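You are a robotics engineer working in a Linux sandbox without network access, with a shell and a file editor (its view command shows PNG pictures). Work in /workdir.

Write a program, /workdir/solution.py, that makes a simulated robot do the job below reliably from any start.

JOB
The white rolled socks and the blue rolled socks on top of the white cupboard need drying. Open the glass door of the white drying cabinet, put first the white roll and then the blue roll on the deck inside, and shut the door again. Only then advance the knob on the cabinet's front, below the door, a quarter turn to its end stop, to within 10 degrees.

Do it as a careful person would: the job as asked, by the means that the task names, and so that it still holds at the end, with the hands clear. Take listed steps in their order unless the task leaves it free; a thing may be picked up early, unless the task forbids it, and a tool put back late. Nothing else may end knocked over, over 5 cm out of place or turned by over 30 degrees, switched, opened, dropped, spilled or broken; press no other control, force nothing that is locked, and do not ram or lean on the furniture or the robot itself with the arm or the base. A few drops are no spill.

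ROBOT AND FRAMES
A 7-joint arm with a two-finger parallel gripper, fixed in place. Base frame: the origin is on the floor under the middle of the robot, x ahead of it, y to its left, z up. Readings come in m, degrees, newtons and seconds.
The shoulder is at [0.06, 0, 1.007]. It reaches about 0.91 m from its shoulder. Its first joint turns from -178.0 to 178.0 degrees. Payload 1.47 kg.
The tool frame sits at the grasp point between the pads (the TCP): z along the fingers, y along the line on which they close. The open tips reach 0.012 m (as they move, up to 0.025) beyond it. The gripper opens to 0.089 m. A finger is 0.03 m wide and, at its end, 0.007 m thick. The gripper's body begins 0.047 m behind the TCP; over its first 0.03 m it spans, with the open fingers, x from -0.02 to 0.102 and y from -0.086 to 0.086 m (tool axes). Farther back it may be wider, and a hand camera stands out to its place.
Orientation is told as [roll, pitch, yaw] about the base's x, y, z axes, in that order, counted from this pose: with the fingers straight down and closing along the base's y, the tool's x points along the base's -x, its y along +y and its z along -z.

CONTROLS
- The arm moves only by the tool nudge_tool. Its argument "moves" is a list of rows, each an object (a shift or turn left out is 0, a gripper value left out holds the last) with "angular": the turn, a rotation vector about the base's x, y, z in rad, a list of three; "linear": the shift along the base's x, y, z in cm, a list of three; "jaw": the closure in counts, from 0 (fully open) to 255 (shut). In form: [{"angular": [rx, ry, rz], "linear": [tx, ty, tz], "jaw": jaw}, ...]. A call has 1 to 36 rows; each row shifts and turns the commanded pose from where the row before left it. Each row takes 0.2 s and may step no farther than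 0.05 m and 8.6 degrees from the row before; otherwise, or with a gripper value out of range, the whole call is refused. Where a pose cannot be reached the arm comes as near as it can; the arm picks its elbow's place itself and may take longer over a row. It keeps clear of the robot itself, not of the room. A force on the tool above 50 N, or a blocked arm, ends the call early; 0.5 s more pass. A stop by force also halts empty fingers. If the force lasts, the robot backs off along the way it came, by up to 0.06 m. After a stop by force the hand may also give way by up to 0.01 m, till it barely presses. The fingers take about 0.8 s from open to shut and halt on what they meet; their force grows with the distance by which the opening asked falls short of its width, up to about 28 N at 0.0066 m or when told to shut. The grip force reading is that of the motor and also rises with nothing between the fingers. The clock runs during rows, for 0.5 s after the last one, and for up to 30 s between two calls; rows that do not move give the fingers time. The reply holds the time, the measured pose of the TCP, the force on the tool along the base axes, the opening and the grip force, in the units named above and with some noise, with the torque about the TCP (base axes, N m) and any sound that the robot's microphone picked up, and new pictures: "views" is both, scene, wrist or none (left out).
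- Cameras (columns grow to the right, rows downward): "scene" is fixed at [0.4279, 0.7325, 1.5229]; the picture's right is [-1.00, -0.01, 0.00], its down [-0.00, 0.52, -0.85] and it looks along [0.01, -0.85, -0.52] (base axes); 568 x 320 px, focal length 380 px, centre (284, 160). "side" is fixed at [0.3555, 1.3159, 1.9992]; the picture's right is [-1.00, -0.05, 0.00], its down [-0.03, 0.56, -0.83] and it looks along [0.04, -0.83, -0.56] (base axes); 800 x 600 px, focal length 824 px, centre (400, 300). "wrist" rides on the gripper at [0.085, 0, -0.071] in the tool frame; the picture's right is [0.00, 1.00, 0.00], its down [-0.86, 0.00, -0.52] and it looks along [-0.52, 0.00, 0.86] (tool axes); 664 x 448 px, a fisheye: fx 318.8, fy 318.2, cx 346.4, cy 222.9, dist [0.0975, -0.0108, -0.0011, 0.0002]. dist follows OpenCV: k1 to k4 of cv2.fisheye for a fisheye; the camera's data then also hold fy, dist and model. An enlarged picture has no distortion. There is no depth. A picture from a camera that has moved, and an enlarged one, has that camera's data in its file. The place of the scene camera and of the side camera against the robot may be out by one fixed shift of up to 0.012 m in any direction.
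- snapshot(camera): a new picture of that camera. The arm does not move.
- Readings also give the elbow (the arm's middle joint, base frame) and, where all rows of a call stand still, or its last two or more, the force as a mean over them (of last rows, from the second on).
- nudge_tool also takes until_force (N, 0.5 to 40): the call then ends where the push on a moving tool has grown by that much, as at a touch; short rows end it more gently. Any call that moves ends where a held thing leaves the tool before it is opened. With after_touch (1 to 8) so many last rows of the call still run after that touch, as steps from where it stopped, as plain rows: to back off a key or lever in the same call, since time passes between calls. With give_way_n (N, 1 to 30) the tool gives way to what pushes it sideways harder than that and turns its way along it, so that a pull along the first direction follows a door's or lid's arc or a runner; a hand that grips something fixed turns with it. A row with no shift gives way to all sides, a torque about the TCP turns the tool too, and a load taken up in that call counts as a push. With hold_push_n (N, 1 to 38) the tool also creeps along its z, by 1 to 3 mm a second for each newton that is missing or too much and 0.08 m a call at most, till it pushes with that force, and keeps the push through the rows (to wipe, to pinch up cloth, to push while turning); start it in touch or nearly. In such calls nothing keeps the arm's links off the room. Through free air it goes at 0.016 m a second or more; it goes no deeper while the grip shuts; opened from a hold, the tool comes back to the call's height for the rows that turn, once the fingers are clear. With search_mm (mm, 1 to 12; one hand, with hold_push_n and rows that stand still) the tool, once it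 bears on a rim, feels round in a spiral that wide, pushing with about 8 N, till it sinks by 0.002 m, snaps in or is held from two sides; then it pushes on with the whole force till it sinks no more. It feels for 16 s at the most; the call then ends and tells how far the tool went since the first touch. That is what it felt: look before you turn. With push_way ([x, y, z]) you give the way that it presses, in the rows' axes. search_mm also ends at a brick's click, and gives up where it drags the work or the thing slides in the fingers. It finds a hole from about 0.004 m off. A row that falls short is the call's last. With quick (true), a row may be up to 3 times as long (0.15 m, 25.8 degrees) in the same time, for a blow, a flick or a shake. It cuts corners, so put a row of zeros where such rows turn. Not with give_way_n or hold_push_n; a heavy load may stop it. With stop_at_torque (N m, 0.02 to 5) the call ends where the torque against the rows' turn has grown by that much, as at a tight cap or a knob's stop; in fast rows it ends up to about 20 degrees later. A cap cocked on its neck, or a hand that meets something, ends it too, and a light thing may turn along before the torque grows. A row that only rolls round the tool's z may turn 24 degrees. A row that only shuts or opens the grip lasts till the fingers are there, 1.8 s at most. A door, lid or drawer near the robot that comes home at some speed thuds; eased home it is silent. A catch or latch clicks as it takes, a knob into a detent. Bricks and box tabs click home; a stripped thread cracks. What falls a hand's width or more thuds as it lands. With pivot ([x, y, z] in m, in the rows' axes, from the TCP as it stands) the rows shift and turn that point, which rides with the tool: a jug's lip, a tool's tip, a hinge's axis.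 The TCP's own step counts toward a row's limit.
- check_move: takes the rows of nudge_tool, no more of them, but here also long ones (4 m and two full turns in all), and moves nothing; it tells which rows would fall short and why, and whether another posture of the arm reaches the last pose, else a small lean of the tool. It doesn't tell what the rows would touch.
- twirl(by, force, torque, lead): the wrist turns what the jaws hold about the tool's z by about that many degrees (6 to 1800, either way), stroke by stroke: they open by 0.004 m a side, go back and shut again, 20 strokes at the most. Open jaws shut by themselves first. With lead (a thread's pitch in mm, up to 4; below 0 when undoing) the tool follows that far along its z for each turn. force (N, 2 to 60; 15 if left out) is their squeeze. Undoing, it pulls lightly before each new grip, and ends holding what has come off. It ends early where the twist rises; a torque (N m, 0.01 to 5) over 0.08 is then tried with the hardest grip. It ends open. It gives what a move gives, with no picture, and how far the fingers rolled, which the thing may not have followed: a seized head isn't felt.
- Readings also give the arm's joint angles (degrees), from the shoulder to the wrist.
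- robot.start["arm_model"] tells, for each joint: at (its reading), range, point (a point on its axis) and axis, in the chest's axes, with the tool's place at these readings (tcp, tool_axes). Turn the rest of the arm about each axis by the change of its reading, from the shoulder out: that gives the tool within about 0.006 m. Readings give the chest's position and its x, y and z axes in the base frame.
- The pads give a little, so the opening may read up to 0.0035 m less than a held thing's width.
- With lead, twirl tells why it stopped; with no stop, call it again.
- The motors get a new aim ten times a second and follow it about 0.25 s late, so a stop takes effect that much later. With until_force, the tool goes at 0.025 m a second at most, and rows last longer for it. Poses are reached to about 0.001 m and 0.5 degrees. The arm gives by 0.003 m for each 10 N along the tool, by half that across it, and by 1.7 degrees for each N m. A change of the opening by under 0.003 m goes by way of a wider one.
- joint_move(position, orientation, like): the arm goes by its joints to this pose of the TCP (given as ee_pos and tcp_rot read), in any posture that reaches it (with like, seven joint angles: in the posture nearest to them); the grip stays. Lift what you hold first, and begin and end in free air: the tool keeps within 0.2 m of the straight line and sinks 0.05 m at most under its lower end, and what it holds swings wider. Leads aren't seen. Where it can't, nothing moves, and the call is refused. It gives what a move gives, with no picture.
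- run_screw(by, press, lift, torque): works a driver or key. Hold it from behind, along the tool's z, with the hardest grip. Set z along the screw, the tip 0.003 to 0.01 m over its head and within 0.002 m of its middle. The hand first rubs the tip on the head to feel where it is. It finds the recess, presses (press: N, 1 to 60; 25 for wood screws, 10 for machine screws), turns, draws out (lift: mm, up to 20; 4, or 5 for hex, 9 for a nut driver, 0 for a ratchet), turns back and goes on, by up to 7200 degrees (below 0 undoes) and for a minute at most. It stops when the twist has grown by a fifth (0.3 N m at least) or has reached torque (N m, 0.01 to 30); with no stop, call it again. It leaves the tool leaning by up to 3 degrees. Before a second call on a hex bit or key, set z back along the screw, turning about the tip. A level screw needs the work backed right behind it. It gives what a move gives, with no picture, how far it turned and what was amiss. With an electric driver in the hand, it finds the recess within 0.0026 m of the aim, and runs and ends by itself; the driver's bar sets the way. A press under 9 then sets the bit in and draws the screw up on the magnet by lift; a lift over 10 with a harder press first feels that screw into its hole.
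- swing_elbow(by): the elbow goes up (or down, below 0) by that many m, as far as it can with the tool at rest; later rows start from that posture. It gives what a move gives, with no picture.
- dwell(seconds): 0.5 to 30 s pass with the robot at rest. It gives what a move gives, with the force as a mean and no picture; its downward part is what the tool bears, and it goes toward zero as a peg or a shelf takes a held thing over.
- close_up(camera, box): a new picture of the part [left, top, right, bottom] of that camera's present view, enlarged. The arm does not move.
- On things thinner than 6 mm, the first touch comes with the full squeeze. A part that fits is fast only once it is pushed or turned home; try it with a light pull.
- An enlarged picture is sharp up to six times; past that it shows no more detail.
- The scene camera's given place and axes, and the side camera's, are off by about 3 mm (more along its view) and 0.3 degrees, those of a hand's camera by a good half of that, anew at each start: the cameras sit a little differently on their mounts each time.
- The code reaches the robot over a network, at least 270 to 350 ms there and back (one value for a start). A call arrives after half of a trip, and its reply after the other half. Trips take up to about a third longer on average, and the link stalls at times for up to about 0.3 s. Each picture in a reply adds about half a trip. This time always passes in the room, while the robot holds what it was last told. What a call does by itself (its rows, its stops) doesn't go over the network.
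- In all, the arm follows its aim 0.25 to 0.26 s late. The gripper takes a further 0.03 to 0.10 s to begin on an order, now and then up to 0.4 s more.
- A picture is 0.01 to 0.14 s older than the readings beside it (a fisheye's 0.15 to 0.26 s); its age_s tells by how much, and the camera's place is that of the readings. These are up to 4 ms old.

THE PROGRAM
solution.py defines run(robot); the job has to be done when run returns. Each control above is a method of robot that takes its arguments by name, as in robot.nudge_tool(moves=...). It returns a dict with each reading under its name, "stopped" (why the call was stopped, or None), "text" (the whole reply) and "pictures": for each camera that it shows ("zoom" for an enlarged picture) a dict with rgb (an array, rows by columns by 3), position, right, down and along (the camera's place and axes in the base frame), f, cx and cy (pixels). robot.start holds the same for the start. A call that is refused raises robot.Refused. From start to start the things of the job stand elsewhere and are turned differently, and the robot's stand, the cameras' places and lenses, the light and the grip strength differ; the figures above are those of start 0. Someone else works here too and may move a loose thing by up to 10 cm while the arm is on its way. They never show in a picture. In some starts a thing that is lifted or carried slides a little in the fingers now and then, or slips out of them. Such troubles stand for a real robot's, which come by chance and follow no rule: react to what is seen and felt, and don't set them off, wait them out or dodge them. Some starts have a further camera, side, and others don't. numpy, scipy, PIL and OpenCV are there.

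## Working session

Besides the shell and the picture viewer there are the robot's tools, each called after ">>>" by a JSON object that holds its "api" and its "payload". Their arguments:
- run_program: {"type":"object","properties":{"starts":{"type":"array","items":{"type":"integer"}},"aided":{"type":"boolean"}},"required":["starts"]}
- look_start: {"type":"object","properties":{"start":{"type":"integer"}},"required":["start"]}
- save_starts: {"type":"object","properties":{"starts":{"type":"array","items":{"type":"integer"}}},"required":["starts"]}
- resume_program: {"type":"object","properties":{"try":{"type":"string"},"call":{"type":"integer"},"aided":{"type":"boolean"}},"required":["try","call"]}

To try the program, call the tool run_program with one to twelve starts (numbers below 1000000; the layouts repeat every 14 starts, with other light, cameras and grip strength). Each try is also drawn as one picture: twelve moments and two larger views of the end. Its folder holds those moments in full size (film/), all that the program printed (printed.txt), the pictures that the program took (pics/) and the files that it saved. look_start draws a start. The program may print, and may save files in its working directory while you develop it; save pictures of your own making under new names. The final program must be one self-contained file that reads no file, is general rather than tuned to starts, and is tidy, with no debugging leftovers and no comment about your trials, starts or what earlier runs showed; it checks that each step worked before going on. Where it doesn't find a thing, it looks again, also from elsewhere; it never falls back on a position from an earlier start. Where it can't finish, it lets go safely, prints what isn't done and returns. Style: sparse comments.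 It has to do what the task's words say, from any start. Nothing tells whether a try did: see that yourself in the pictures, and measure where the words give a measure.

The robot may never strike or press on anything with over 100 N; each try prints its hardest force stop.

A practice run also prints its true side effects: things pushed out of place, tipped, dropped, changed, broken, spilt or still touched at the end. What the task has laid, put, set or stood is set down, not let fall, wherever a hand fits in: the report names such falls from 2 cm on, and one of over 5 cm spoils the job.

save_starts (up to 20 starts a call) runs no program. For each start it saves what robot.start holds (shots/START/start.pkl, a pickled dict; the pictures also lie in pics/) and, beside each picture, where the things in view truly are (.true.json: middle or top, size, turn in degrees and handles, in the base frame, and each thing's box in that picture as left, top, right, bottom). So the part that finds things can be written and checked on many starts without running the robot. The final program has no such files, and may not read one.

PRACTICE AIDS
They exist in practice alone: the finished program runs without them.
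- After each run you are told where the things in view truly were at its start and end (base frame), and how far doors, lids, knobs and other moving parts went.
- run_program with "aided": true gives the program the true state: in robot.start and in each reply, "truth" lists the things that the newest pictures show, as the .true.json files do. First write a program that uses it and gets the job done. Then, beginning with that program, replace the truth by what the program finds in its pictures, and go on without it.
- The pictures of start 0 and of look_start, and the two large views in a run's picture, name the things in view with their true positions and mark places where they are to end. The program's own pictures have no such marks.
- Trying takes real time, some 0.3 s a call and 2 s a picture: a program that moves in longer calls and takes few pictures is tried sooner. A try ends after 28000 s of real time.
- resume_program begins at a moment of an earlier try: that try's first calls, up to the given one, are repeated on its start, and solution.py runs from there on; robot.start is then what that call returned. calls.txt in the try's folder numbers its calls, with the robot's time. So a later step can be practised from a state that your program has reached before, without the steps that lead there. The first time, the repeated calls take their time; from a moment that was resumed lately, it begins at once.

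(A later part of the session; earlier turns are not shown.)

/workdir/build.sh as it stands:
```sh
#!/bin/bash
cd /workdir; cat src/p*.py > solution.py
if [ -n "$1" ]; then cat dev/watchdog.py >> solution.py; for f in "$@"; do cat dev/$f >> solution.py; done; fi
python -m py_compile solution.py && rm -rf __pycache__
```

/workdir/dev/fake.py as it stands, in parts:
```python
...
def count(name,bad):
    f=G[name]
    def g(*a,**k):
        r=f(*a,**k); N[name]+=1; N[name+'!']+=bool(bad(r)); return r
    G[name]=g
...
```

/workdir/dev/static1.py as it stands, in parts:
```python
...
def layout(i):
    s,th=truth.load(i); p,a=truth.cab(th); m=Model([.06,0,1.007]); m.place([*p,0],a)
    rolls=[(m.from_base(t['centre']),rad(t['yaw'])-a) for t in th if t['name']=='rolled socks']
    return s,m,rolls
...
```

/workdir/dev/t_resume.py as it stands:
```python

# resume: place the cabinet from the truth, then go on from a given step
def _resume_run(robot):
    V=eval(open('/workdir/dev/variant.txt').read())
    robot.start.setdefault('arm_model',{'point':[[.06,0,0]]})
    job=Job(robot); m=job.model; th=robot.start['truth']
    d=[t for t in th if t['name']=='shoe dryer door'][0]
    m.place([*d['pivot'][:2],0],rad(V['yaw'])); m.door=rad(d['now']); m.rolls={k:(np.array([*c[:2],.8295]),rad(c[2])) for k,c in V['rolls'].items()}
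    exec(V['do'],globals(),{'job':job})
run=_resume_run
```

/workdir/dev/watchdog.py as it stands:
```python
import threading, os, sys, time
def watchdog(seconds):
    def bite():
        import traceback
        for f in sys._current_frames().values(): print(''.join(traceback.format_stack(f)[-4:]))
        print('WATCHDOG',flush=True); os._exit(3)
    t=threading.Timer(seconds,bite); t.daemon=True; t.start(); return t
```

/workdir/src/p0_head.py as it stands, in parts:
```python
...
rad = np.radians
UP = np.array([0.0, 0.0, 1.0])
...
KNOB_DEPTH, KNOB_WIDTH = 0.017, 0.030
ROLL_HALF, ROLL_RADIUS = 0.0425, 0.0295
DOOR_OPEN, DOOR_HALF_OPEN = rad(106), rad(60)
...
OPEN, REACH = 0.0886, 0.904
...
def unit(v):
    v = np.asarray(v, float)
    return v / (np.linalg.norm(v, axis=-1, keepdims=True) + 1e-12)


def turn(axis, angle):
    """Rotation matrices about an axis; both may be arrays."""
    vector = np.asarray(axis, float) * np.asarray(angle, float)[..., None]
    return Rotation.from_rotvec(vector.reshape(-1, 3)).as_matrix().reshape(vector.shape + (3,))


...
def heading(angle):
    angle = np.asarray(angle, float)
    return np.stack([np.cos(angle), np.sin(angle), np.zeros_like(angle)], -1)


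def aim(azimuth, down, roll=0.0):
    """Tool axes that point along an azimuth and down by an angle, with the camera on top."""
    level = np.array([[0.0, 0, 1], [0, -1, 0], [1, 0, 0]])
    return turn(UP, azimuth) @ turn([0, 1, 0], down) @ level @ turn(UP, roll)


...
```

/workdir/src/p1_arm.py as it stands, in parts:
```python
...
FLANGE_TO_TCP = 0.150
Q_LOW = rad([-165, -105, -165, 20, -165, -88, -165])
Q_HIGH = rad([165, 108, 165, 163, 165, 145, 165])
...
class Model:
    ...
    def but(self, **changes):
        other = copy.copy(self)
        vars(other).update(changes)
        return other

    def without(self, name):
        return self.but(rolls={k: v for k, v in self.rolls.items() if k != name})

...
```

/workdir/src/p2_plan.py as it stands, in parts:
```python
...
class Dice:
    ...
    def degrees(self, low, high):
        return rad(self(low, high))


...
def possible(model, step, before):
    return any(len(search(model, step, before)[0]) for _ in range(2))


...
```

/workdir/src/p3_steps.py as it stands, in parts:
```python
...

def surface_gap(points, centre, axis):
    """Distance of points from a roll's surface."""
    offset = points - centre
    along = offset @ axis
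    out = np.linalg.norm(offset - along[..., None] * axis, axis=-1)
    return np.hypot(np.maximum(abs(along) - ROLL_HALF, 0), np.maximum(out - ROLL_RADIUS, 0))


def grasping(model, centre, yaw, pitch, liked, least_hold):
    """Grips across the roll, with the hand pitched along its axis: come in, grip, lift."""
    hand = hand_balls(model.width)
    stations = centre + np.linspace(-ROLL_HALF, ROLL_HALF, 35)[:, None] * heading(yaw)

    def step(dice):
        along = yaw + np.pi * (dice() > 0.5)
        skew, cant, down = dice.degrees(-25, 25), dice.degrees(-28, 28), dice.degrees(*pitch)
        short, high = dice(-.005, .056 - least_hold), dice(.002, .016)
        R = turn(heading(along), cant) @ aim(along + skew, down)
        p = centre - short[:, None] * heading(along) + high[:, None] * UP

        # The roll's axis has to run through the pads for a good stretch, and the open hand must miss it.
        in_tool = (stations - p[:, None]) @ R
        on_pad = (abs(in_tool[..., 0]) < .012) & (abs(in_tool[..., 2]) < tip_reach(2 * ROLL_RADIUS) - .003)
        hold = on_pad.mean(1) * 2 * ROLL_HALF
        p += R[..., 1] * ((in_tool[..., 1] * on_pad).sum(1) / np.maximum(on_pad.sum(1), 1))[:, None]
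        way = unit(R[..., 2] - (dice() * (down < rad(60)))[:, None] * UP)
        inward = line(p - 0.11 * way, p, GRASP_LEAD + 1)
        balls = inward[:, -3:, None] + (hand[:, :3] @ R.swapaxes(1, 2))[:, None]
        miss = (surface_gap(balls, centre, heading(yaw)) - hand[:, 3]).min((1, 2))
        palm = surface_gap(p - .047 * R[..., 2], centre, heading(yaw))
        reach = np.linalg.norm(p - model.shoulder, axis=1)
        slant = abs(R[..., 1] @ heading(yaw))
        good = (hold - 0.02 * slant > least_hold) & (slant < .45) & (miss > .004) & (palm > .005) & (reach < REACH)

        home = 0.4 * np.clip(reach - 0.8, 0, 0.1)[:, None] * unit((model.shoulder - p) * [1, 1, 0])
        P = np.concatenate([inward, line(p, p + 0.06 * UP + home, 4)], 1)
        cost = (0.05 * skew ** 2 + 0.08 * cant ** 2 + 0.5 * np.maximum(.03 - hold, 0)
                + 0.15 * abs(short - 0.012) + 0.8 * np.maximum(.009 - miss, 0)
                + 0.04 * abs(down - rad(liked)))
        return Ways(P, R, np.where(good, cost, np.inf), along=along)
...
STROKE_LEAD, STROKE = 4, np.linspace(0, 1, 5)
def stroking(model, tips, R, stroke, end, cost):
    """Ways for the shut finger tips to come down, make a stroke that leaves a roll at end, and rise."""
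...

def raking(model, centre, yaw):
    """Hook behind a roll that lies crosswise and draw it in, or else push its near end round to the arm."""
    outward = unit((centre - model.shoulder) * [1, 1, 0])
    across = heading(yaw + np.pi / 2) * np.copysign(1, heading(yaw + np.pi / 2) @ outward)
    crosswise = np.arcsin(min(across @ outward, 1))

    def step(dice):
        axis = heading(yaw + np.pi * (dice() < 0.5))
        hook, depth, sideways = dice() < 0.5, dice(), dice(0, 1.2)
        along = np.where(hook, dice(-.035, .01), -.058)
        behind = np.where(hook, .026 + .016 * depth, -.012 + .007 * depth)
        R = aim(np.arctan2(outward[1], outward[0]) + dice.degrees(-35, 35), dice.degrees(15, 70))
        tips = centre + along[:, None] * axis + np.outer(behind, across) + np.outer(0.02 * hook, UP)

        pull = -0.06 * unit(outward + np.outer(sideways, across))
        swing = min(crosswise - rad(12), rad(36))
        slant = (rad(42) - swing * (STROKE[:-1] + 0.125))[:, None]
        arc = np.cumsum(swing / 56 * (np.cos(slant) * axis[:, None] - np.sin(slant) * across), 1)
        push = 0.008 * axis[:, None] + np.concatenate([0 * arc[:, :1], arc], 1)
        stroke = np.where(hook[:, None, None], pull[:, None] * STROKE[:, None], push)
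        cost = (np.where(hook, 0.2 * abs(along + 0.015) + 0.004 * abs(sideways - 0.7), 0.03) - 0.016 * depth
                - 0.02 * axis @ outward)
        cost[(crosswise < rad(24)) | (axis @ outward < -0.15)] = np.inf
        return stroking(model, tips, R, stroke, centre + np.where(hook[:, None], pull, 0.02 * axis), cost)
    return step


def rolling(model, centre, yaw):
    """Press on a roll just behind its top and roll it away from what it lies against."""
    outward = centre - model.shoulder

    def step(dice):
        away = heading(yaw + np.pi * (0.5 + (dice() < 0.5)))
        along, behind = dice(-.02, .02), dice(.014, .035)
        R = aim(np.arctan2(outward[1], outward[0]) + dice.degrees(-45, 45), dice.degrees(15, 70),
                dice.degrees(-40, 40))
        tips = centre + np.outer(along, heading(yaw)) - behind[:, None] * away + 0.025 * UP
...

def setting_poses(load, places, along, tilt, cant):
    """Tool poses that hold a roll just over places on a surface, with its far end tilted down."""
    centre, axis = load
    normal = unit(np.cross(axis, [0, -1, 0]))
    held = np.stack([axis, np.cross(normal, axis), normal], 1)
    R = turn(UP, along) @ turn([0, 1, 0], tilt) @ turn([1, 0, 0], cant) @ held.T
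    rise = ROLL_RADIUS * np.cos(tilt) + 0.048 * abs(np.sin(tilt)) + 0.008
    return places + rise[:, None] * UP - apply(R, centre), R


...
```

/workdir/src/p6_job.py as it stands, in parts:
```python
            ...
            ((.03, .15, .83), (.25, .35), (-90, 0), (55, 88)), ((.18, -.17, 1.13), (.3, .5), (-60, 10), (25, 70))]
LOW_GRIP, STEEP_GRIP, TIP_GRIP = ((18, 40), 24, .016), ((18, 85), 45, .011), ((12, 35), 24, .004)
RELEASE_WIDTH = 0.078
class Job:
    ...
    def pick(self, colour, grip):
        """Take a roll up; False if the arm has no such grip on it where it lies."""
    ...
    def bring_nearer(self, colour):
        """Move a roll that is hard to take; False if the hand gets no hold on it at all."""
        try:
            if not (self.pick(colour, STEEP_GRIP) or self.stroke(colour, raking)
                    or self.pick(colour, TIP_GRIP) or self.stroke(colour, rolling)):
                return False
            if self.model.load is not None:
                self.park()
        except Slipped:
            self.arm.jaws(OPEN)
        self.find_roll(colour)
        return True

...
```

```bash
cd /workdir; python - <<'E'
import re
def sub(f,a,b):
    s=open(f).read(); assert s.count(a)==1,(f,a,s.count(a)); open(f,'w').write(s.replace(a,b))
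sub('src/p0_head.py',"ROLL_HALF, ROLL_RADIUS = 0.0425, 0.0295","ROLL_HALF, ROLL_HALF_WIDTH, ROLL_RADIUS = 0.0425, 0.035, 0.0295")
sub('src/p1_arm.py',"Q_LOW = rad([-165, -105, -165, 20,","Q_LOW = rad([-165, -105, -165, 27,")
f='src/p3_steps.py'
sub(f,'''def surface_gap(points, centre, axis):
    """Distance of points from a roll's surface."""
    offset = points - centre
    along = offset @ axis
    out = np.linalg.norm(offset - along[..., None] * axis, axis=-1)
    return np.hypot(np.maximum(abs(along) - ROLL_HALF, 0), np.maximum(out - ROLL_RADIUS, 0))
''','''def surface_gap(points, centre, yaw):
    """Distance of points from a lying roll, which is wider than it is high."""
    along, across, up = np.moveaxis(abs((points - centre) @ turn(UP, yaw)), -1, 0)
    out = np.hypot(np.maximum(across - ROLL_HALF_WIDTH + ROLL_RADIUS, 0), up)
    return np.hypot(np.maximum(along - ROLL_HALF, 0), np.maximum(out - ROLL_RADIUS, 0))
''')
sub(f,"miss = (surface_gap(balls, centre, heading(yaw)) - hand[:, 3]).min((1, 2))","miss = (surface_gap(balls, centre, yaw) - hand[:, 3]).min((1, 2))")
sub(f,"palm = surface_gap(p - .047 * R[..., 2], centre, heading(yaw))","palm = surface_gap(p - .047 * R[..., 2], centre, yaw)")
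sub(f,"good = (hold - 0.02 * slant > least_hold) & (slant < .45) & (miss > .004) & (palm > .005) & (reach < REACH)",
      "good = (hold - 0.02 * slant > least_hold) & (slant < .45) & (miss > spare) & (palm > .005) & (reach < REACH)")
sub(f,"    stations = centre + np.linspace(-ROLL_HALF, ROLL_HALF, 35)[:, None] * heading(yaw)\n",
      "    stations = centre + np.linspace(-ROLL_HALF, ROLL_HALF, 35)[:, None] * heading(yaw)\n    spare = least_hold / 5 * (np.linalg.norm(centre - model.shoulder) > REACH)\n")
sub(f,"0.8 * np.maximum(.009 - miss, 0)","0.8 * np.maximum(.006 - miss, 0)")
s=open(f).read()
a=s.index('def raking('); b=s.index('def setting_poses(')
s=s[:a]+'''def raking(model, centre, yaw):
    """Hook behind a roll that lies crosswise and draw it in."""
    outward = unit((centre - model.shoulder) * [1, 1, 0])
    across = heading(yaw + np.pi / 2) * np.copysign(1, heading(yaw + np.pi / 2) @ outward)

    def step(dice):
        axis = heading(yaw + np.pi * (dice() < 0.5))
        along, behind, sideways = dice(-.035, .01), dice(.026, .042), dice(0, 1.2)
        R = aim(np.arctan2(outward[1], outward[0]) + dice.degrees(-35, 35), dice.degrees(15, 70))
        tips = centre + along[:, None] * axis + np.outer(behind, across) + 0.02 * UP
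        pull = -0.06 * unit(outward + np.outer(sideways, across))
        cost = 0.2 * abs(along + 0.015) + 0.004 * abs(sideways - 0.7) - behind - 0.02 * axis @ outward
        cost[(across @ outward < 0.4) | (axis @ outward < -0.15)] = np.inf
        return stroking(model, tips, R, pull[:, None] * STROKE[:, None], centre + pull, cost)
    return step


def rolling(model, centre, yaw):
    """Press on a roll, on or behind its top, and roll it nearer or clear of what it lies against."""
    outward = centre - model.shoulder

    def step(dice):
        way = heading(yaw + np.pi * (0.5 + (dice() < 0.5)))
        along, behind = dice(-.03, .03), dice(0, .035)[:, None]
        R = aim(np.arctan2(outward[1], outward[0]) + dice.degrees(-45, 45), dice.degrees(15, 70),
                dice.degrees(-40, 40))
        tips = centre + np.outer(along, heading(yaw)) - behind * way + (0.035 - 0.3 * behind) * UP
        stroke = ((0.04 + 2 * behind) * way)[:, None] * STROKE[:, None] - np.outer(0.02 * STROKE ** 4, UP)
        end = centre + (0.02 + 2 * behind) * way
        cost = 0.4 * abs(along) - behind[:, 0]
        cost[np.linalg.norm(end - model.shoulder, axis=1) > max(np.linalg.norm(outward) - 0.006, 0.86)] = np.inf
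        return stroking(model, tips, R, stroke, end, cost)
    return step


'''+s[b:]
open(f,'w').write(s)
sub('src/p6_job.py','''                    or self.pick(colour, TIP_GRIP) or self.stroke(colour, rolling)):''','''                    or self.stroke(colour, rolling) or self.pick(colour, TIP_GRIP)):''')
E
cd dev; cat > mc2.py <<'E'
from static1 import *
import sys,multiprocessing as mp
def verdict(m,c,y):
    m=m.but(rolls={**m.rolls,'a':(c,y)})
    def take(grip,door):
        k=m.but(door=door); return possible(k.without('a'),grasping(k,c,y,*grip),k)
    if take(LOW_GRIP,DOOR_OPEN): return 'low'
    if take(STEEP_GRIP,0.): return 'steep'
    k=m.but(width=0); rest=k.without('a')
    if possible(rest,raking(rest,c,y),k): return 'hook'
    if possible(rest,rolling(rest,c,y),k): return 'roll'
    return 'tip' if take(TIP_GRIP,0.) else '-'
def one(a):
    d,th=a; s,m,_=layout(6); v=.17
    c=np.array([m.shoulder[0]+np.sqrt(d*d-.177**2-(v-m.shoulder[1])**2),v,.83]); out=unit((c-m.shoulder)*[1,1,0]); y=np.arctan2(out[1],out[0])+rad(th)
    return verdict(m,c,y)
def lay(i):
    s,m,rolls=layout(i)
    return i,[verdict(m.but(rolls={'o':rolls[1-k]}),*rolls[k]) for k in (0,1)]
if __name__=='__main__':
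    D=[.89,.905,.92,.93,.94,.95,.96]; T=[-70,-45,-20,0,15,30,45,60,75,88]
    with mp.Pool(2) as p: R=p.map(one,[(d,t) for d in D for t in T],1); L=p.map(lay,range(14),1)
    print('     ',*[f'{t:6d}' for t in T])
    for i,d in enumerate(D): print(f'{d:.3f}',*[f'{r:>6s}' for r in R[i*len(T):(i+1)*len(T)]])
    print(L)
E
OMP_NUM_THREADS=1 OPENBLAS_NUM_THREADS=1 timeout 570 python mc2.py
```

```text
         -70    -45    -20      0     15     30     45     60     75     88
0.890    low    low    low    low    low    low    low  steep  steep   hook
0.905  steep    low    low    low    low    low  steep  steep   hook   hook
0.920   roll    low    low    low    low    low    low  steep   roll   roll
0.930   roll    low    low    low    low    low    low   roll   roll   roll
0.940   roll   roll    low    low    low    low   roll   roll      -      -
0.950      -   roll   roll  steep   roll   roll   roll      -      -      -
0.960      -      -      -      -   roll      -      -      -      -      -
[(0, ['low', 'low']), (1, ['low', '-']), (2, ['low', 'low']), (3, ['low', 'low']), (4, ['low', 'low']), (5, ['low', 'low']), (6, ['hook', 'low']), (7, ['low', 'low']), (8, ['low', 'low']), (9, ['steep', 'steep']), (10, ['low', 'low']), (11, ['low', 'low']), (12, ['low', 'low']), (13, ['low', 'low'])]
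```

```bash
cd /workdir; sed -i 's/np.array(\[\*c\[:2\],.8295\])/np.array([*c[:2],c[3] if len(c)>3 else .8295])/' dev/t_resume.py; echo "dict(yaw=45,rolls={'white':(.094,-.211,0,.8935)},do=\"job.find_roll('blue'); job.stow('blue')\")" > dev/variant.txt; ./build.sh t_resume.py log.py
```

```text
(no output)
```

>>> {"api": "resume_program", "payload": {"try": "024_start206", "call": 77, "aided": true}}

```text
start 206: the program ran to its end; ended at 398 s after 63 calls; force stops 0; side effects: none; picture: runs/031_start206/film.png
truly, at the start (base frame, m): shoe dryer door middle [0.836, 0.225, 0.985], turned to 0.0 degrees (shut 0.0, open 110.0); rolled socks middle [0.498, 0.567, 0.83], turned -75.0 degrees; shoe dryer top [0.953, 0.36, 0.864], turned -45.0 degrees; rolled socks middle [0.716, 0.635, 0.83], turned 79.0 degrees; shoe dryer knob middle [0.869, 0.172, 0.829], turned to 0.0 degrees (shut 0.0, open 90.0)
truly, at the end (base frame, m): shoe dryer door middle [0.546, 0.256, 0.985], turned to 106.1 degrees (shut 0.0, open 110.0); rolled socks middle [0.919, 0.267, 0.894], turned -135.0 degrees; shoe dryer top [0.953, 0.36, 0.864], turned -45.0 degrees; rolled socks middle [0.86, 0.339, 0.897], turned 56.0 degrees; shoe dryer knob middle [0.869, 0.172, 0.829], turned to 0.0 degrees (shut 0.0, open 90.0); shoe drying cabinet middle [0.956, 0.362, 0.951], turned -45.0 degrees; top right shoe care cupboard drawer middle [0.924, 0.302, 0.63], slid to 0.0 (shut 0.0, open 0.348); shoe dryer fan middle [1.073, 0.48, 1.032], turned to -0.0 degrees (shut 0.0, open 360.0)
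truly, parts that move: shoe dryer door turns from 0 (shut) to 110 (open) degrees: 0 at the start, 0 to 106.1 on the way, 106.1 at the end; shoe dryer knob turns from 0 (shut) to 90 (open) degrees: 0 at the start, 0 to 0 on the way, 0 at the end; top right shoe care cupboard drawer slides from 0 (shut) to 348 (open) mm: 0 at the start, 0 to 0 on the way, 0 at the end; top left shoe care cupboard drawer slides from 0 (shut) to 348 (open) mm: 0 at the start, 0 to 0 on the way, 0 at the end; shoe dryer fan turns from 0 (shut) to 360 (open) degrees: -0 at the start, -0 to -0 on the way, -0 at the end; shoe care cupboard door turns from 0 (shut) to 108 (open) degrees: 0 at the start, 0 to 0 on the way, 0 at the end
```

>>> {"api": "resume_program", "payload": {"try": "024_start206", "call": 72, "aided": true}}

```text
start 206: the program ran to its end; ended at 392 s after 68 calls; force stops 0; side effects: none; picture: runs/032_start206/film.png
truly, at the start (base frame, m): shoe dryer door middle [0.836, 0.225, 0.985], turned to 0.0 degrees (shut 0.0, open 110.0); rolled socks middle [0.498, 0.567, 0.83], turned -75.0 degrees; shoe dryer top [0.953, 0.36, 0.864], turned -45.0 degrees; rolled socks middle [0.716, 0.635, 0.83], turned 79.0 degrees; shoe dryer knob middle [0.869, 0.172, 0.829], turned to 0.0 degrees (shut 0.0, open 90.0)
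truly, at the end (base frame, m): shoe dryer door middle [0.546, 0.256, 0.985], turned to 106.1 degrees (shut 0.0, open 110.0); rolled socks middle [0.919, 0.267, 0.894], turned -135.0 degrees; shoe dryer top [0.953, 0.36, 0.864], turned -45.0 degrees; rolled socks middle [0.854, 0.327, 0.894], turned 50.0 degrees; shoe dryer knob middle [0.869, 0.172, 0.829], turned to 0.0 degrees (shut 0.0, open 90.0); shoe drying cabinet middle [0.956, 0.362, 0.951], turned -45.0 degrees; top right shoe care cupboard drawer middle [0.924, 0.302, 0.63], slid to 0.0 (shut 0.0, open 0.348); shoe dryer fan middle [1.073, 0.48, 1.032], turned to -0.0 degrees (shut 0.0, open 360.0)
truly, parts that move: shoe dryer door turns from 0 (shut) to 110 (open) degrees: 0 at the start, 0 to 106.1 on the way, 106.1 at the end; shoe dryer knob turns from 0 (shut) to 90 (open) degrees: 0 at the start, 0 to 0 on the way, 0 at the end; top right shoe care cupboard drawer slides from 0 (shut) to 348 (open) mm: 0 at the start, 0 to 0 on the way, 0 at the end; shoe dryer fan turns from 0 (shut) to 360 (open) degrees: -0 at the start, -0 to -0 on the way, -0 at the end; top left shoe care cupboard drawer slides from 0 (shut) to 348 (open) mm: 0 at the start, 0 to 0 on the way, 0 at the end; shoe care cupboard door turns from 0 (shut) to 108 (open) degrees: 0 at the start, 0 to 0 on the way, 0 at the end
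```

```bash
cd /workdir; for d in runs/031* runs/032*; do echo == $d; cut -c1-210 $d/log.txt; done
```

```text
== runs/031_start206
find_roll blue @ 0
  # 1 truth door 106.1 | roll [ 0.094 -0.211  0.894] 0 | roll [0.219 0.18  0.83 ] 50 | knob 0.0 | drawer 0.0
  . fit_roll ([0.223 0.178 0.83 ] 0.857 0.953 1.018)
  -> see_roll blue = True [0.223 0.178 0.83 ] 49
stow blue @ 2
  pick blue ((18 40) 24 0.016) @ 2
    -> jaws 0.089 = 0.089 
    . search NO WAY
    . search NO WAY
    . search NO WAY
    -> travel grasping m = None 
  -> pick = False 
  bring_nearer blue @ 3
    pick blue ((18 85) 45 0.011) @ 3
      -> jaws 0.089 = 0.089 
      . search NO WAY
      . search NO WAY
      . search NO WAY
      -> travel grasping m = None 
    -> pick = False 
    stroke blue raking @ 4
      -> jaws 0 = 0.000 
      . search NO WAY
      . search NO WAY
      . search NO WAY
      -> travel raking m = None 
    -> stroke = False 
    stroke blue rolling @ 5
      -> jaws 0 = 0.000 
      -> travel rolling m = way q [ 76  69 -60  63 115  20 -52]
      # 11 t 252.9 F 0.9 w 0.0 stopped in row 12: the force on the tool changed by as much as was asked; the commanded pose now lies on the row's line, as far along as the tool got []
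      -> jaws 0.089 = 0.088 
    -> stroke = True 
    find_roll blue @ 14
      # 15 truth door 106.1 | roll [ 0.094 -0.211  0.894] 0 | roll [0.209 0.195 0.833] 46 | knob 0.0 | fan -0.0
      . fit_roll ([0.214 0.194 0.83 ] 0.802 0.999 1.029)
      -> see_roll blue = True [0.214 0.194 0.83 ] 46
  -> bring_nearer = True 
  pick blue ((18 40) 24 0.016) @ 16
    -> jaws 0.089 = 0.088 
    . search NO WAY
    . search NO WAY
    . search NO WAY
    -> travel grasping m = None 
  -> pick = False 
  bring_nearer blue @ 17
    pick blue ((18 85) 45 0.011) @ 17
      -> jaws 0.089 = 0.088 
      . search NO WAY
      -> travel grasping m = way q [  66   61  -44   69  114   33 -121]
      # 24 truth door 106.1 | roll [ 0.094 -0.211  0.894] 0 | roll [0.209 0.195 0.833] 46 | knob 0.0 | fan -0.0 | drawer 0.0
      . fit_roll ([0.216 0.195 0.83 ] 0.818 1.000 1.028)
      -> see_roll blue = True [0.216 0.195 0.83 ] 47
      -> jaws 0.089 = 0.088 
      . search NO WAY
      . search NO WAY
      . search NO WAY
      -> travel grasping m = None 
    -> pick = False 
    stroke blue raking @ 26
      -> jaws 0 = 0.000 
      . search NO WAY
      . search NO WAY
      . search NO WAY
      -> travel raking m = None 
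    -> stroke = False 
    stroke blue rolling @ 27
      -> jaws 0 = 0.000 
      -> travel rolling m = way q [ 73  67 -54  62  92  18 -88]
      # 32 t 315.1 F 1.3 w 0.0 stopped in row 12: the force on the tool changed by as much as was asked; the commanded pose now lies on the row's line, as far along as the tool got []
      -> jaws 0.089 = 0.088 
    -> stroke = True 
    find_roll blue @ 36
      # 37 truth door 106.1 | roll [ 0.094 -0.211  0.894] 0 | roll [0.151 0.242 0.833] 45 | knob 0.0 | drawer 0.0
      . fit_roll ([0.155 0.239 0.83 ] 0.838 1.002 0.829)
      -> see_roll blue = True [0.155 0.239 0.83 ] 48
  -> bring_nearer = True 
  pick blue ((18 40) 24 0.016) @ 38
    -> jaws 0.089 = 0.088 
    -> travel grasping m = way q [  64   51  -33   77  108   36 -105]
    # 42 truth door 106.1 | roll [ 0.094 -0.211  0.894] 0 | roll [0.151 0.242 0.833] 45 | knob 0.0 | drawer 0.0
    . fit_roll ([0.154 0.242 0.83 ] 0.787 0.998 1.027)
    -> see_roll blue = True [0.154 0.242 0.83 ] 45
    # 45 truth door 106.1 | roll [ 0.094 -0.211  0.894] 0 | roll [0.151 0.242 0.833] 45 | knob 0.0 | drawer 0.0 | door 0.0
    . fit_roll ([0.151 0.239 0.83 ] 0.786 0.966 1.037)
    -> between_fingers blue = True 
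    -> jaws 0 = 0.058 
    . carried raw [ 0.003 -0.006  0.022][ 0.485 -0.39   0.783]
  # 48 truth door 106.1 | roll [ 0.094 -0.211  0.894] 0 | roll [0.133 0.239 0.89 ] 48 TOOL [ 0.006 -0.004  0.02 ] axis [ 0.475 -0.43   0.767] | knob 0.0 | drawer 0.0
  -> pick = True load ([ 0.006 -0.006  0.026] [ 0.498 -0.321  0.805])
  set_down Job @ 48
    . plan NO ROUTE
    . plan NO ROUTE
    . plan NO ROUTE
    # 52 truth door 106.1 | roll [ 0.094 -0.211  0.894] 0 | roll [-0.218  0.113  1.264] 18 TOOL [ 0.006 -0.005  0.02 ] axis [ 0.7   -0.455  0.55 ] | knob 0.0
    -> travel resting = way q [ 69 -26 -25 104 -16  62   9]
    # 56 truth door 106.1 | roll [ 0.094 -0.211  0.894] 0 | roll [-0.034 -0.141  0.941] 13 TOOL [ 0.005 -0.004  0.023] axis [ 0.457 -0.383  0.803] | knob 0.0 | drawer 0.0 | fan -0.0
    -> travel stowing m = way q [-22  44  37 102 -38 -15   0]
    # 58 t 390.6 F 0.8 w 0.0502 stopped in row 5: the force on the tool changed by as much as was asked; the commanded pose now lies on the row's line, as far along as the tool got []
    -> jaws 0.078 = 0.077 
  -> set_down = True 
  find_roll blue @ 61
    # 62 truth door 106.1 | roll [ 0.094 -0.211  0.894] 0 | roll [ 0.103 -0.119  0.897] 11 | knob 0.0 | drawer 0.0 | fan -0.0
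    . fit_roll ([ 0.109 -0.121  0.893] 0.212 0.944 1.027)
    -> see_roll blue = True [ 0.109 -0.121  0.893] 12
real 255 robot 396.3
== runs/032_start206
find_roll blue @ 0
  # 1 truth door 106.1 | roll [ 0.094 -0.211  0.894] 0 | roll [0.211 0.192 0.83 ] 34 | knob 0.0
  . fit_roll ([0.214 0.19  0.83 ] 0.621 0.962 1.019)
  -> see_roll blue = True [0.214 0.19  0.83 ] 36
stow blue @ 2
  pick blue ((18 40) 24 0.016) @ 2
    -> jaws 0.089 = 0.089 
    -> travel grasping m = way q [  64   61  -42   65  108   30 -109]
    # 6 truth door 106.1 | roll [ 0.094 -0.211  0.894] 0 | roll [0.211 0.192 0.83 ] 34 | knob 0.0 | fan -0.0
    . fit_roll ([0.213 0.19  0.83 ] 0.626 0.956 1.023)
    -> see_roll blue = True [0.213 0.19  0.83 ] 36
    # 9 truth door 106.1 | roll [ 0.094 -0.211  0.894] 0 | roll [0.211 0.192 0.83 ] 34 | knob 0.0 | drawer 0.0 | drawer 0.0
    . fit_roll ([0.211 0.189 0.83 ] 0.602 0.978 1.034)
    -> between_fingers blue = True 
    -> jaws 0 = 0.049 
    . carried raw [ 0.013 -0.006  0.038][ 0.596 -0.162  0.786]
  # 12 truth door 106.1 | roll [ 0.094 -0.211  0.894] 0 | roll [0.18  0.191 0.885] 37 TOOL [ 0.013 -0.004  0.044] axis [ 0.601 -0.178  0.779] | knob 0.0 | drawer 0.0
  -> pick = True load ([ 0.016 -0.005  0.042] [ 0.599 -0.13   0.79 ])
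  set_down Job @ 12
    . plan NO ROUTE
    # 13 t 244.6 F 2.5 w 0.0 stopped in row 10: the held thing left the tool; the commanded pose is now the measured one ['heard: thud']
    !! travel Slipped()
    !! set_down Slipped()
  -> jaws 0.089 = 0.088 
  find_roll blue @ 14
    # 15 truth door 106.1 | roll [ 0.094 -0.211  0.894] 0 | roll [0.175 0.201 0.833] 64 | knob 0.0
    . fit_roll ([0.149 0.189 0.83 ] -0.418 1.001 0.215)
    -> see_roll blue = False 
    -> travel looking = way q [ 61  10 -17 114   0  17   4]
    # 20 truth door 106.1 | roll [ 0.094 -0.211  0.894] 0 | roll [0.175 0.201 0.833] 64 | knob 0.0
    . fit_roll ([0.186 0.199 0.83 ] 1.098 0.998 1.027)
    -> see_roll blue = True [0.186 0.199 0.83 ] 63
  pick blue ((18 40) 24 0.016) @ 21
    -> jaws 0.089 = 0.088 
    . search NO WAY
    . search NO WAY
    . search NO WAY
    -> travel grasping m = None 
  -> pick = False 
  bring_nearer blue @ 22
    pick blue ((18 85) 45 0.011) @ 22
      -> jaws 0.089 = 0.088 
      . search NO WAY
      -> travel grasping m = way q [  60   58  -37   64   86   37 -105]
      # 29 truth door 106.1 | roll [ 0.094 -0.211  0.894] 0 | roll [0.175 0.201 0.833] 64 | knob 0.0 | fan -0.0
      . fit_roll ([0.179 0.199 0.83 ] 1.148 1.000 1.030)
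      -> see_roll blue = True [0.179 0.199 0.83 ] 66
      # 32 truth door 106.1 | roll [ 0.094 -0.211  0.894] 0 | roll [0.175 0.201 0.833] 64 | knob 0.0 | drawer 0.0 | drawer 0.0
      . fit_roll ([0.176 0.198 0.83 ] 1.113 0.949 1.036)
      -> between_fingers blue = True 
      -> jaws 0 = 0.054 
      . carried raw [ 0.021 -0.012  0.03 ][ 0.76  -0.354  0.545]
    # 35 truth door 106.1 | roll [ 0.094 -0.211  0.894] 0 | roll [0.15  0.198 0.891] 68 TOOL [ 0.023 -0.008  0.031] axis [ 0.764 -0.387  0.516] | knob 0.0 | drawer 0.0
    -> pick = True load ([ 0.025 -0.01   0.033] [ 0.778 -0.289  0.558])
    park @ 35
      set_down Job @ 35
        # 39 truth door 106.1 | roll [ 0.094 -0.211  0.894] 0 | roll [0.004 0.222 0.942] 11 TOOL [ 0.022 -0.007  0.031] axis [ 0.741 -0.392  0.545] | knob 0.0
        -> travel parking m = way q [ 96  33 -55 105  45  25 -14]
        # 41 t 327.8 F 0.8 w 0.0475 stopped in row 5: the force on the tool changed by as much as was asked; the commanded pose now lies on the row's line, as far along as the tool got []
        -> jaws 0.078 = 0.077 
      -> set_down = True 
    find_roll blue @ 44
      # 45 truth door 106.1 | roll [ 0.094 -0.211  0.894] 0 | roll [0.045 0.214 0.83 ] 9 | knob 0.0
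      . fit_roll ([0.046 0.209 0.83 ] 0.157 0.992 1.021)
      -> see_roll blue = True [0.046 0.209 0.83 ] 9
  -> bring_nearer = True 
  pick blue ((18 40) 24 0.016) @ 46
    -> jaws 0.089 = 0.088 
    -> travel grasping m = way q [ 63  35  -7 120  33 -41 -16]
    # 50 truth door 106.1 | roll [ 0.094 -0.211  0.894] 0 | roll [0.045 0.214 0.83 ] 9 | knob 0.0 | drawer 0.0
    . fit_roll ([0.046 0.211 0.83 ] 0.163 0.957 1.020)
    -> see_roll blue = True [0.046 0.211 0.83 ] 9
    # 53 truth door 106.1 | roll [ 0.094 -0.211  0.894] 0 | roll [0.045 0.214 0.83 ] 9 | knob 0.0 | drawer 0.0 | door 0.0
    . fit_roll ([0.044 0.211 0.83 ] 0.159 0.977 1.027)
    -> between_fingers blue = True 
    -> jaws 0 = 0.056 
    . carried raw [ 0.004 -0.008  0.024][ 0.414 -0.342  0.844]
  # 56 truth door 106.1 | roll [ 0.094 -0.211  0.894] 0 | roll [0.051 0.206 0.887] 10 TOOL [ 0.004 -0.005  0.027] axis [ 0.423 -0.352  0.835] | knob 0.0 | drawer 0.0
  -> pick = True load ([ 0.006 -0.007  0.028] [ 0.423 -0.28   0.862])
  set_down Job @ 56
    # 61 truth door 106.1 | roll [ 0.094 -0.211  0.894] 0 | roll [-0.027 -0.139  0.95 ] 6 TOOL [ 0.005 -0.004  0.03 ] axis [ 0.368 -0.265  0.892] | knob 0.0 | drawer 0.0 | fan -0.0
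    -> travel stowing m = way q [ 15  42 -15  96 -52 -42  37]
    # 63 t 385.1 F 1.3 w 0.0476 stopped in row 6: the force on the tool changed by as much as was asked; the commanded pose now lies on the row's line, as far along as the tool got []
    -> jaws 0.078 = 0.077 
  -> set_down = True 
  find_roll blue @ 66
    # 67 truth door 106.1 | roll [ 0.094 -0.211  0.894] 0 | roll [ 0.091 -0.123  0.894] 5 | knob 0.0 | drawer 0.0 | fan -0.0
    . fit_roll ([ 0.091 -0.126  0.893] 0.094 0.975 1.021)
    -> see_roll blue = True [ 0.091 -0.126  0.893] 5
real 247 robot 390.9
```

```bash
cd /workdir; cat dev/slides.py | head -40; grep -h "TOOL\|Slipped\|left the tool\|carried raw" -H runs/01[38]_*/log.txt | sed -e 's/runs\///' -e 's/\/log.txt//' -e 's/truth.*TOOL/TOOL/' -e 's/|.*//' | awk '{k=$1; if ($0 ~ /carried/) printf "\n%s", k; else if ($0 ~ /TOOL/) {s=$0; sub(/.*TOOL /,"",s); sub(/ axis.*/,"",s); printf " %s", s} else if ($0 ~ /left the tool/) printf " SLIP"}' | cut -c1-170
```

```text
import re,glob,sys,numpy as np
for f in sorted(glob.glob(f'/workdir/runs/{sys.argv[1]}_start*/log.txt')):
    last=None; out=[]
    for l in open(f):
        m=re.search(r'TOOL \[([^\]]*)\] axis \[([^\]]*)\]',l)
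        if 'carried raw' in l: last=None
        if m:
            v=np.array(m.group(1).split(),float); a=np.array(m.group(2).split(),float)
            if last is not None and (np.linalg.norm(v-last[0])>.0022 or abs(a@last[1])<.99): out.append(f'{((v-last[0])*1000).round()} {np.degrees(np.arccos(min(1,abs(a@last[1])))):.0f}deg')
            last=v,a
        if 'travel Slipped' in l or 'pick Slipped' in l: out.append('SLIP')
    if out: print(f.split('/')[-2],*out)

013_start11: [0.005 0.001 0.02 ] [0.006 0.    0.019]
013_start11: [ 0.004 -0.001  0.028] [ 0.003 -0.     0.027]
013_start14: [0.01  0.    0.021] [0.009 0.    0.021]
013_start14: [ 0.005 -0.     0.031] [ 0.004 -0.     0.031]
013_start16: [0.008 0.001 0.028] [0.007 0.001 0.028]
013_start16: [-0.009 -0.001  0.014] [-0.009  0.     0.014]
013_start17: [ 0.006 -0.     0.021] [ 0.007 -0.     0.021]
013_start17: [ 0.    -0.     0.022] [ 0.    -0.     0.023]
013_start18: [0.007 0.003 0.026] [0.006 0.    0.028]
013_start18: [0.002 0.001 0.023] [0.001 0.001 0.024]
013_start19: [ 0.005 -0.006  0.03 ] [ 0.004 -0.006  0.029]
013_start19: [-0.001 -0.     0.012] [-0.001 -0.     0.011]
013_start21: [-0.003  0.003  0.02 ] [-0.003  0.003  0.02 ]
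013_start21: [0.005 0.    0.018] [0.005 0.    0.018]
013_start22: [0.01  0.001 0.025] [0.01  0.    0.024]
013_start22: [-0.003 -0.     0.015] [-0.004 -0.     0.015]
013_start25: [ 0.001 -0.     0.017] SLIP
013_start25: [-0.004  0.     0.011] [-0.004  0.     0.011]
013_start25: [0.003 0.    0.016] [-0.003  0.001  0.017]
013_start26: [ 0.003 -0.003  0.024] [ 0.003 -0.002  0.027]
013_start26: [ 0.008 -0.006  0.029] [ 0.009 -0.005  0.033]
013_start27: [ 0.003 -0.001  0.014] [ 0.002 -0.002  0.015]
013_start27: [ 0.014 -0.01   0.041] [ 0.014 -0.009  0.041]
013_start8: [0.003 0.    0.017] [0.003 0.001 0.017]
013_start8: [ 0.012 -0.003  0.021] [ 0.012 -0.003  0.022]
018_start100: [ 0.   -0.    0.02] [0.   0.   0.02]
018_start100: [-0.008 -0.001  0.011] [-0.01  -0.001  0.011]
018_start101: [0.006 0.001 0.02 ] [0.007 0.    0.021]
018_start101: [ 0.004 -0.     0.021] [0.004 0.    0.022]
018_start102: [0.005 0.002 0.029] [0.005 0.001 0.032]
018_start102: [0.004 0.001 0.026] [0.005 0.001 0.027]
018_start103: [ 0.017 -0.008  0.036] [ 0.017 -0.008  0.036]
018_start103: [-0.002  0.     0.016] [-0.001  0.     0.016]
018_start104: [ 0.009 -0.003  0.025] SLIP
018_start90: [ 0.014 -0.005  0.026] [ 0.012 -0.006  0.027]
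018_start90: [0.002 0.003 0.022] [0.    0.003 0.023]
018_start91: [0.002 0.004 0.023] [0.004 0.004 0.026]
018_start91: [ 0.003 -0.002  0.023] [ 0.003 -0.001  0.027]
018_start93: [-0.     0.     0.015] [-0.001 -0.     0.015]
018_start93: [ 0.008 -0.001  0.024] [0.006 0.001 0.026]
018_start93: [ 0.009 -0.005  0.034] [ 0.006 -0.003  0.037]
018_start94: [ 0.013 -0.005  0.029] [ 0.013 -0.006  0.029]
018_start94: [ 0.008 -0.008  0.039] [ 0.008 -0.008  0.039]
018_start96: [-0.003  0.     0.022] SLIP
018_start96: [ 0.005 -0.001  0.015] SLIP
018_start96: [-0.001 -0.001  0.024] [-0.    -0.     0.024]
018_start96: [ 0.006 -0.006  0.029] [ 0.006 -0.006  0.032]
018_start97: [ 0.009 -0.004  0.027] [ 0.008 -0.005  0.027]
018_start97: [ 0.017 -0.008  0.036] [ 0.014 -0.007  0.038]
018_start99: [ 0.008 -0.004  0.021] [ 0.008 -0.005  0.021]
```

```bash
cd /workdir; sed -i 's/((18, 40), 24, .016), ((18, 85), 45, .011), ((12, 35), 24, .004)/((18, 40), 24, .021), ((18, 85), 45, .014), ((12, 35), 24, .005)/' src/p6_job.py; grep -n "LOW_GRIP, STEEP" src/p6_job.py; cd dev; OMP_NUM_THREADS=1 OPENBLAS_NUM_THREADS=1 timeout 570 python mc2.py; sed -n 1,200p fake.py
```

```text
9:LOW_GRIP, STEEP_GRIP, TIP_GRIP = ((18, 40), 24, .021), ((18, 85), 45, .014), ((12, 35), 24, .005)
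         -70    -45    -20      0     15     30     45     60     75     88
0.890    low    low    low    low    low    low    low  steep  steep   hook
0.905   hook    low    low    low    low    low  steep  steep   hook   hook
0.920   roll    low    low    low    low    low    low   hook   roll   roll
0.930   roll  steep    low    low    low    low  steep   roll   roll   roll
0.940   roll   roll  steep  steep  steep  steep   roll   roll      -      -
0.950      -   roll   roll    tip   roll   roll   roll      -      -      -
0.960      -      -      -      -      -      -      -      -      -      -
[(0, ['low', 'low']), (1, ['low', '-']), (2, ['low', 'steep']), (3, ['low', 'low']), (4, ['low', 'low']), (5, ['low', 'low']), (6, ['hook', 'low']), (7, ['low', 'low']), (8, ['low', 'low']), (9, ['steep', 'steep']), (10, ['low', 'low']), (11, ['low', 'low']), (12, ['low', 'low']), (13, ['low', 'low'])]
from static1 import *
import sys,multiprocessing as mp,collections,io,contextlib,traceback
import lib; G=vars(lib)
class Fake:
    class Refused(Exception): pass
    def __init__(s,w,q,g):
        s.w,s.q,s.g=w,q,g; s.width=OPEN; s.grip=None; s.t=0; s.knob=0; s.least=9; s.carry=[]; s.cur=[]; s.rows=0; s.where=''
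        s.start=dict(s.reply(),**{'chest position':[0,0,1.007],'arm_model':{'point':[[.06,0,0]]}})
    def reply(s,stopped=None,heard=None):
        p,R=s.w.tool(s.q); Rb=s.w.axes@R*[-1,1,-1]
        return {'joint angles':np.degrees(s.q),'gripper_width':s.width,'ee_pos':s.w.to_base(p),'tcp_rot':Rotation.from_matrix(Rb).as_euler('xyz',degrees=True),'force':[0,0,0],'stopped':stopped,'heard':heard,'time':s.t}
    def dwell(s,seconds): return s.reply()
    def nudge_tool(s,moves,until_force=None,stop_at_torque=None,**kw):
        w=s.w; p,R=w.tool(s.q); s.t+=1
        if 'jaw' in moves[0]:
            want=np.interp(moves[0]['jaw'],[0,50,100,200,255],[OPEN,.072,.0539,.0189,0])
            if want>s.width:
                if s.grip in w.rolls or s.grip in('white','blue'):
                    c,a=s.held; c=p+R@c; a=R@a; c[2]=(DECK if c[1]<0 else TOP)+ROLL_RADIUS; w.rolls[s.grip]=c,np.arctan2(a[1],a[0]); s.carry.append(np.array(s.cur)); s.cur=[]
                s.grip=None; s.width=want
            else:
                s.width=want
                if want<.01:
                    if np.linalg.norm((apply(turn(UP,-w.door),HANDLE)-p)[:2])<.02: s.grip,s.width='door',.01
                    elif np.linalg.norm(KNOB-p)<.045: s.grip,s.width='knob',.029
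                    for k,(c,y) in list(w.rolls.items()):
                        if np.linalg.norm(c-p)<.06 and not s.grip and s.near==k: s.grip,s.width,s.held=k,.046,((c-p)@R,heading(y)@R); del w.rolls[k]
            w.width=s.width; return s.reply()
        for row in moves:
            s.t+=.2; s.rows+=1
            p=p+np.array(row['linear'])/100@w.axes; R=Rotation.from_rotvec(np.array(row['angular'])@w.axes).as_matrix()@R
            Q,miss=w.solve(s.q[None]+s.g.normal(0,rad(.25),7)*np.linalg.norm(row['linear'])/2,p[None],R[None],5); s.q=Q[0]
            if miss[0]>.01: return s.reply('short')
            if s.grip=='door':
                bar=p+.007*R[:,2]; a=wrap(np.arctan2(HANDLE[1],HANDLE[0])-np.arctan2(bar[1],bar[0])); w.door=max(a,0)
                if a<0: return s.reply('force','click')
            elif s.grip=='knob': s.knob=rad(90)
            elif s.grip:
                c=p+R@s.held[0]; s.cur.append(c)
                if until_force and row['linear'][2]<0 and c[2]<(DECK if c[1]<0 else TOP)+ROLL_RADIUS: return s.reply('force')
            elif until_force==2.5 and p[0]>-.03: return s.reply('force')
            if not until_force and s.grip not in('door','knob'):
                c=w.but(rolls={k:v for k,v in w.rolls.items() if np.linalg.norm(v[0]-p)>.13},knob_in_the_way=False,load=s.held if s.grip else None).clearance(s.q[None])[0]
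                if c<s.least and np.linalg.norm(KNOB-p)>.1: s.least=c; s.where=f'{p}'
        return s.reply()
class FJob(Job):
    def find_cabinet(s):
        s.model.place(s.robot.w.origin,s.robot.w.yaw)
        if not s.measure_cabinet(): raise Stuck('no look')
    def look(s): return None
    def see_roll(s,colour):
        s.robot.near=colour
        c,y=s.robot.w.rolls[colour]; p,R=s.arm.pose(); cam=p+R@[.085,0,-.071]; d=unit(c-cam)@R
        if d@[-.52,0,.86]<.68 or np.linalg.norm(c-cam)>.6 or gap_to(line(c[None],cam,40),CABINET).min()<=0: return False
        s.model.rolls[colour]=c+s.robot.g.normal(0,.001,3)*[1,1,0],wrap(y,np.pi); return True
    def see_door(s): s.model.door=s.robot.w.door; return True
    def see_knob(s): return s.robot.knob
    def between_fingers(s,c): return True
    def stroke(s,colour,kind):
        s.robot.near=None; f=s.find_roll
        if not Job.stroke(s,colour,kind): return False
        w=s.robot.w; c,y=w.rolls[colour]; out=unit((c-w.shoulder)*[1,1,0]); th=wrap(y-np.arctan2(out[1],out[0]),np.pi)
        w.rolls[colour]=c,y-np.clip(th,-.55,.55); return True
G['cabinet_pose']=lambda v,g:(g,40)
N=collections.Counter()
def count(name,bad):
    f=G[name]
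    def g(*a,**k):
        r=f(*a,**k); N[name]+=1; N[name+'!']+=bool(bad(r)); return r
    G[name]=g
count('plan',lambda r:r is None); count('search',lambda r:not len(r[0]))
def random_layout(seed):
    g=np.random.default_rng(seed)
    if seed<14 or seed>=1400:
        s,m,rolls=layout(seed%14); m.rolls=dict(zip(('white','blue'),rolls)); return m,rad(s['joint angles']),g
    while True:
        far=g.random()<.3
        base,yaw=((-.744,.25),45) if far else ((-.394-.05*g.integers(6),.2+.05*g.integers(5)),g.choice([0,0,0,45,45,90,90,-45,135]))
        if not far and base[0]>-.55 and base[1]<.33: continue
        m=Model([.06,0,1.007]); m.place(-turn(UP,rad(yaw))@[*base,0],rad(yaw)); m.rolls={}
        for k in 'white','blue':
            while True:
                c=np.array([g.uniform(0,.22 if far else .18),g.uniform(.055,.35),.8295]); y=g.uniform(-np.pi/2,np.pi/2)
                ends=c+np.outer([-.03,0,.03],heading(y))
                if gap_to(ends,CLUTTER[:1]+CABINET).min()>.04 and np.hypot(*(ends[:,:2]-(.29,.385)).T).min()>.14 and all(np.linalg.norm(c-o)>.125 for o,_ in m.rolls.values()): break
            m.rolls[k]=c,y
        to=m.to_base([-.15,-.02,0])-[.06,0,0]; q=rad([0,-8,0,97,0,91,0]); q[0]=np.arctan2(to[1],to[0]); q[6]=wrap(np.pi+q[0]); q[6]=np.clip(q[6],-2.8,2.8)
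        if m.clearance(q[None])[0]>.03: return m,q,g
def one(seed):
    m,q,g=random_layout(seed); G['RNG']=np.random.default_rng(seed); N.clear(); t0=time.process_time()
    desc=f"{m.shoulder[:2]} {np.degrees(m.yaw):.0f} "+' '.join(f'{c[:2]} {np.degrees(wrap(y,np.pi)):.0f}' for c,y in m.rolls.values())
    r=Fake(m,q,g); G['Job_']=Job; buf=io.StringIO()
    with contextlib.redirect_stdout(buf):
        try: run_(r)
        except Exception: print(traceback.format_exc()[-600:])
    ok=buf.getvalue().startswith('Both') and len(buf.getvalue().splitlines())==1
    L=[np.linalg.norm(np.diff(c,axis=0),axis=1) for c in r.carry]; void=sum(l[(c[1:,0]<-.05)].sum() for l,c in zip(L,r.carry))
    return dict(seed=seed,ok=ok,desc=desc,text=buf.getvalue().strip(),t=r.t,cpu=time.process_time()-t0,least=r.least,where=r.where,n=len(L),len=sum(l.sum() for l in L),void=void,top=np.mean([c[:,2].max() for c in r.carry] or [0]),noroute=N['plan!'],noway=N['search!'],plans=N['plan'])
import inspect
src=''.join(open(f).read() for f in sorted(glob.glob('/workdir/src/p*.py')))
exec(src[src.index('def run(robot)'):].replace('def run(','def run_(').replace('Job(robot)','FJob(robot)'))
if __name__=='__main__':
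    seeds=eval(sys.argv[1]); R=[]
    with mp.Pool(2) as p:
        for r in p.imap_unordered(one,seeds):
            R.append(r)
            if not r['ok'] or r['least']<-.003 or r['noroute']>3 or len(sys.argv)>2: print(r['seed'],r['desc'],f"t {r['t']:.0f} cpu {r['cpu']:.0f} least {r['least']:.3f} {r['where']} n {r['n']} len {r['len']:.2f} noroute {r['noroute']} noway {r['noway']}",'' if r['ok'] else r["text"][-330:],flush=True)
    print('ok',sum(r['ok'] for r in R),'/',len(R),*[f"{k} {np.mean([r[k] for r in R if r['ok']]):.3f}" for k in 't cpu least n len void top noroute noway plans'.split()])
```

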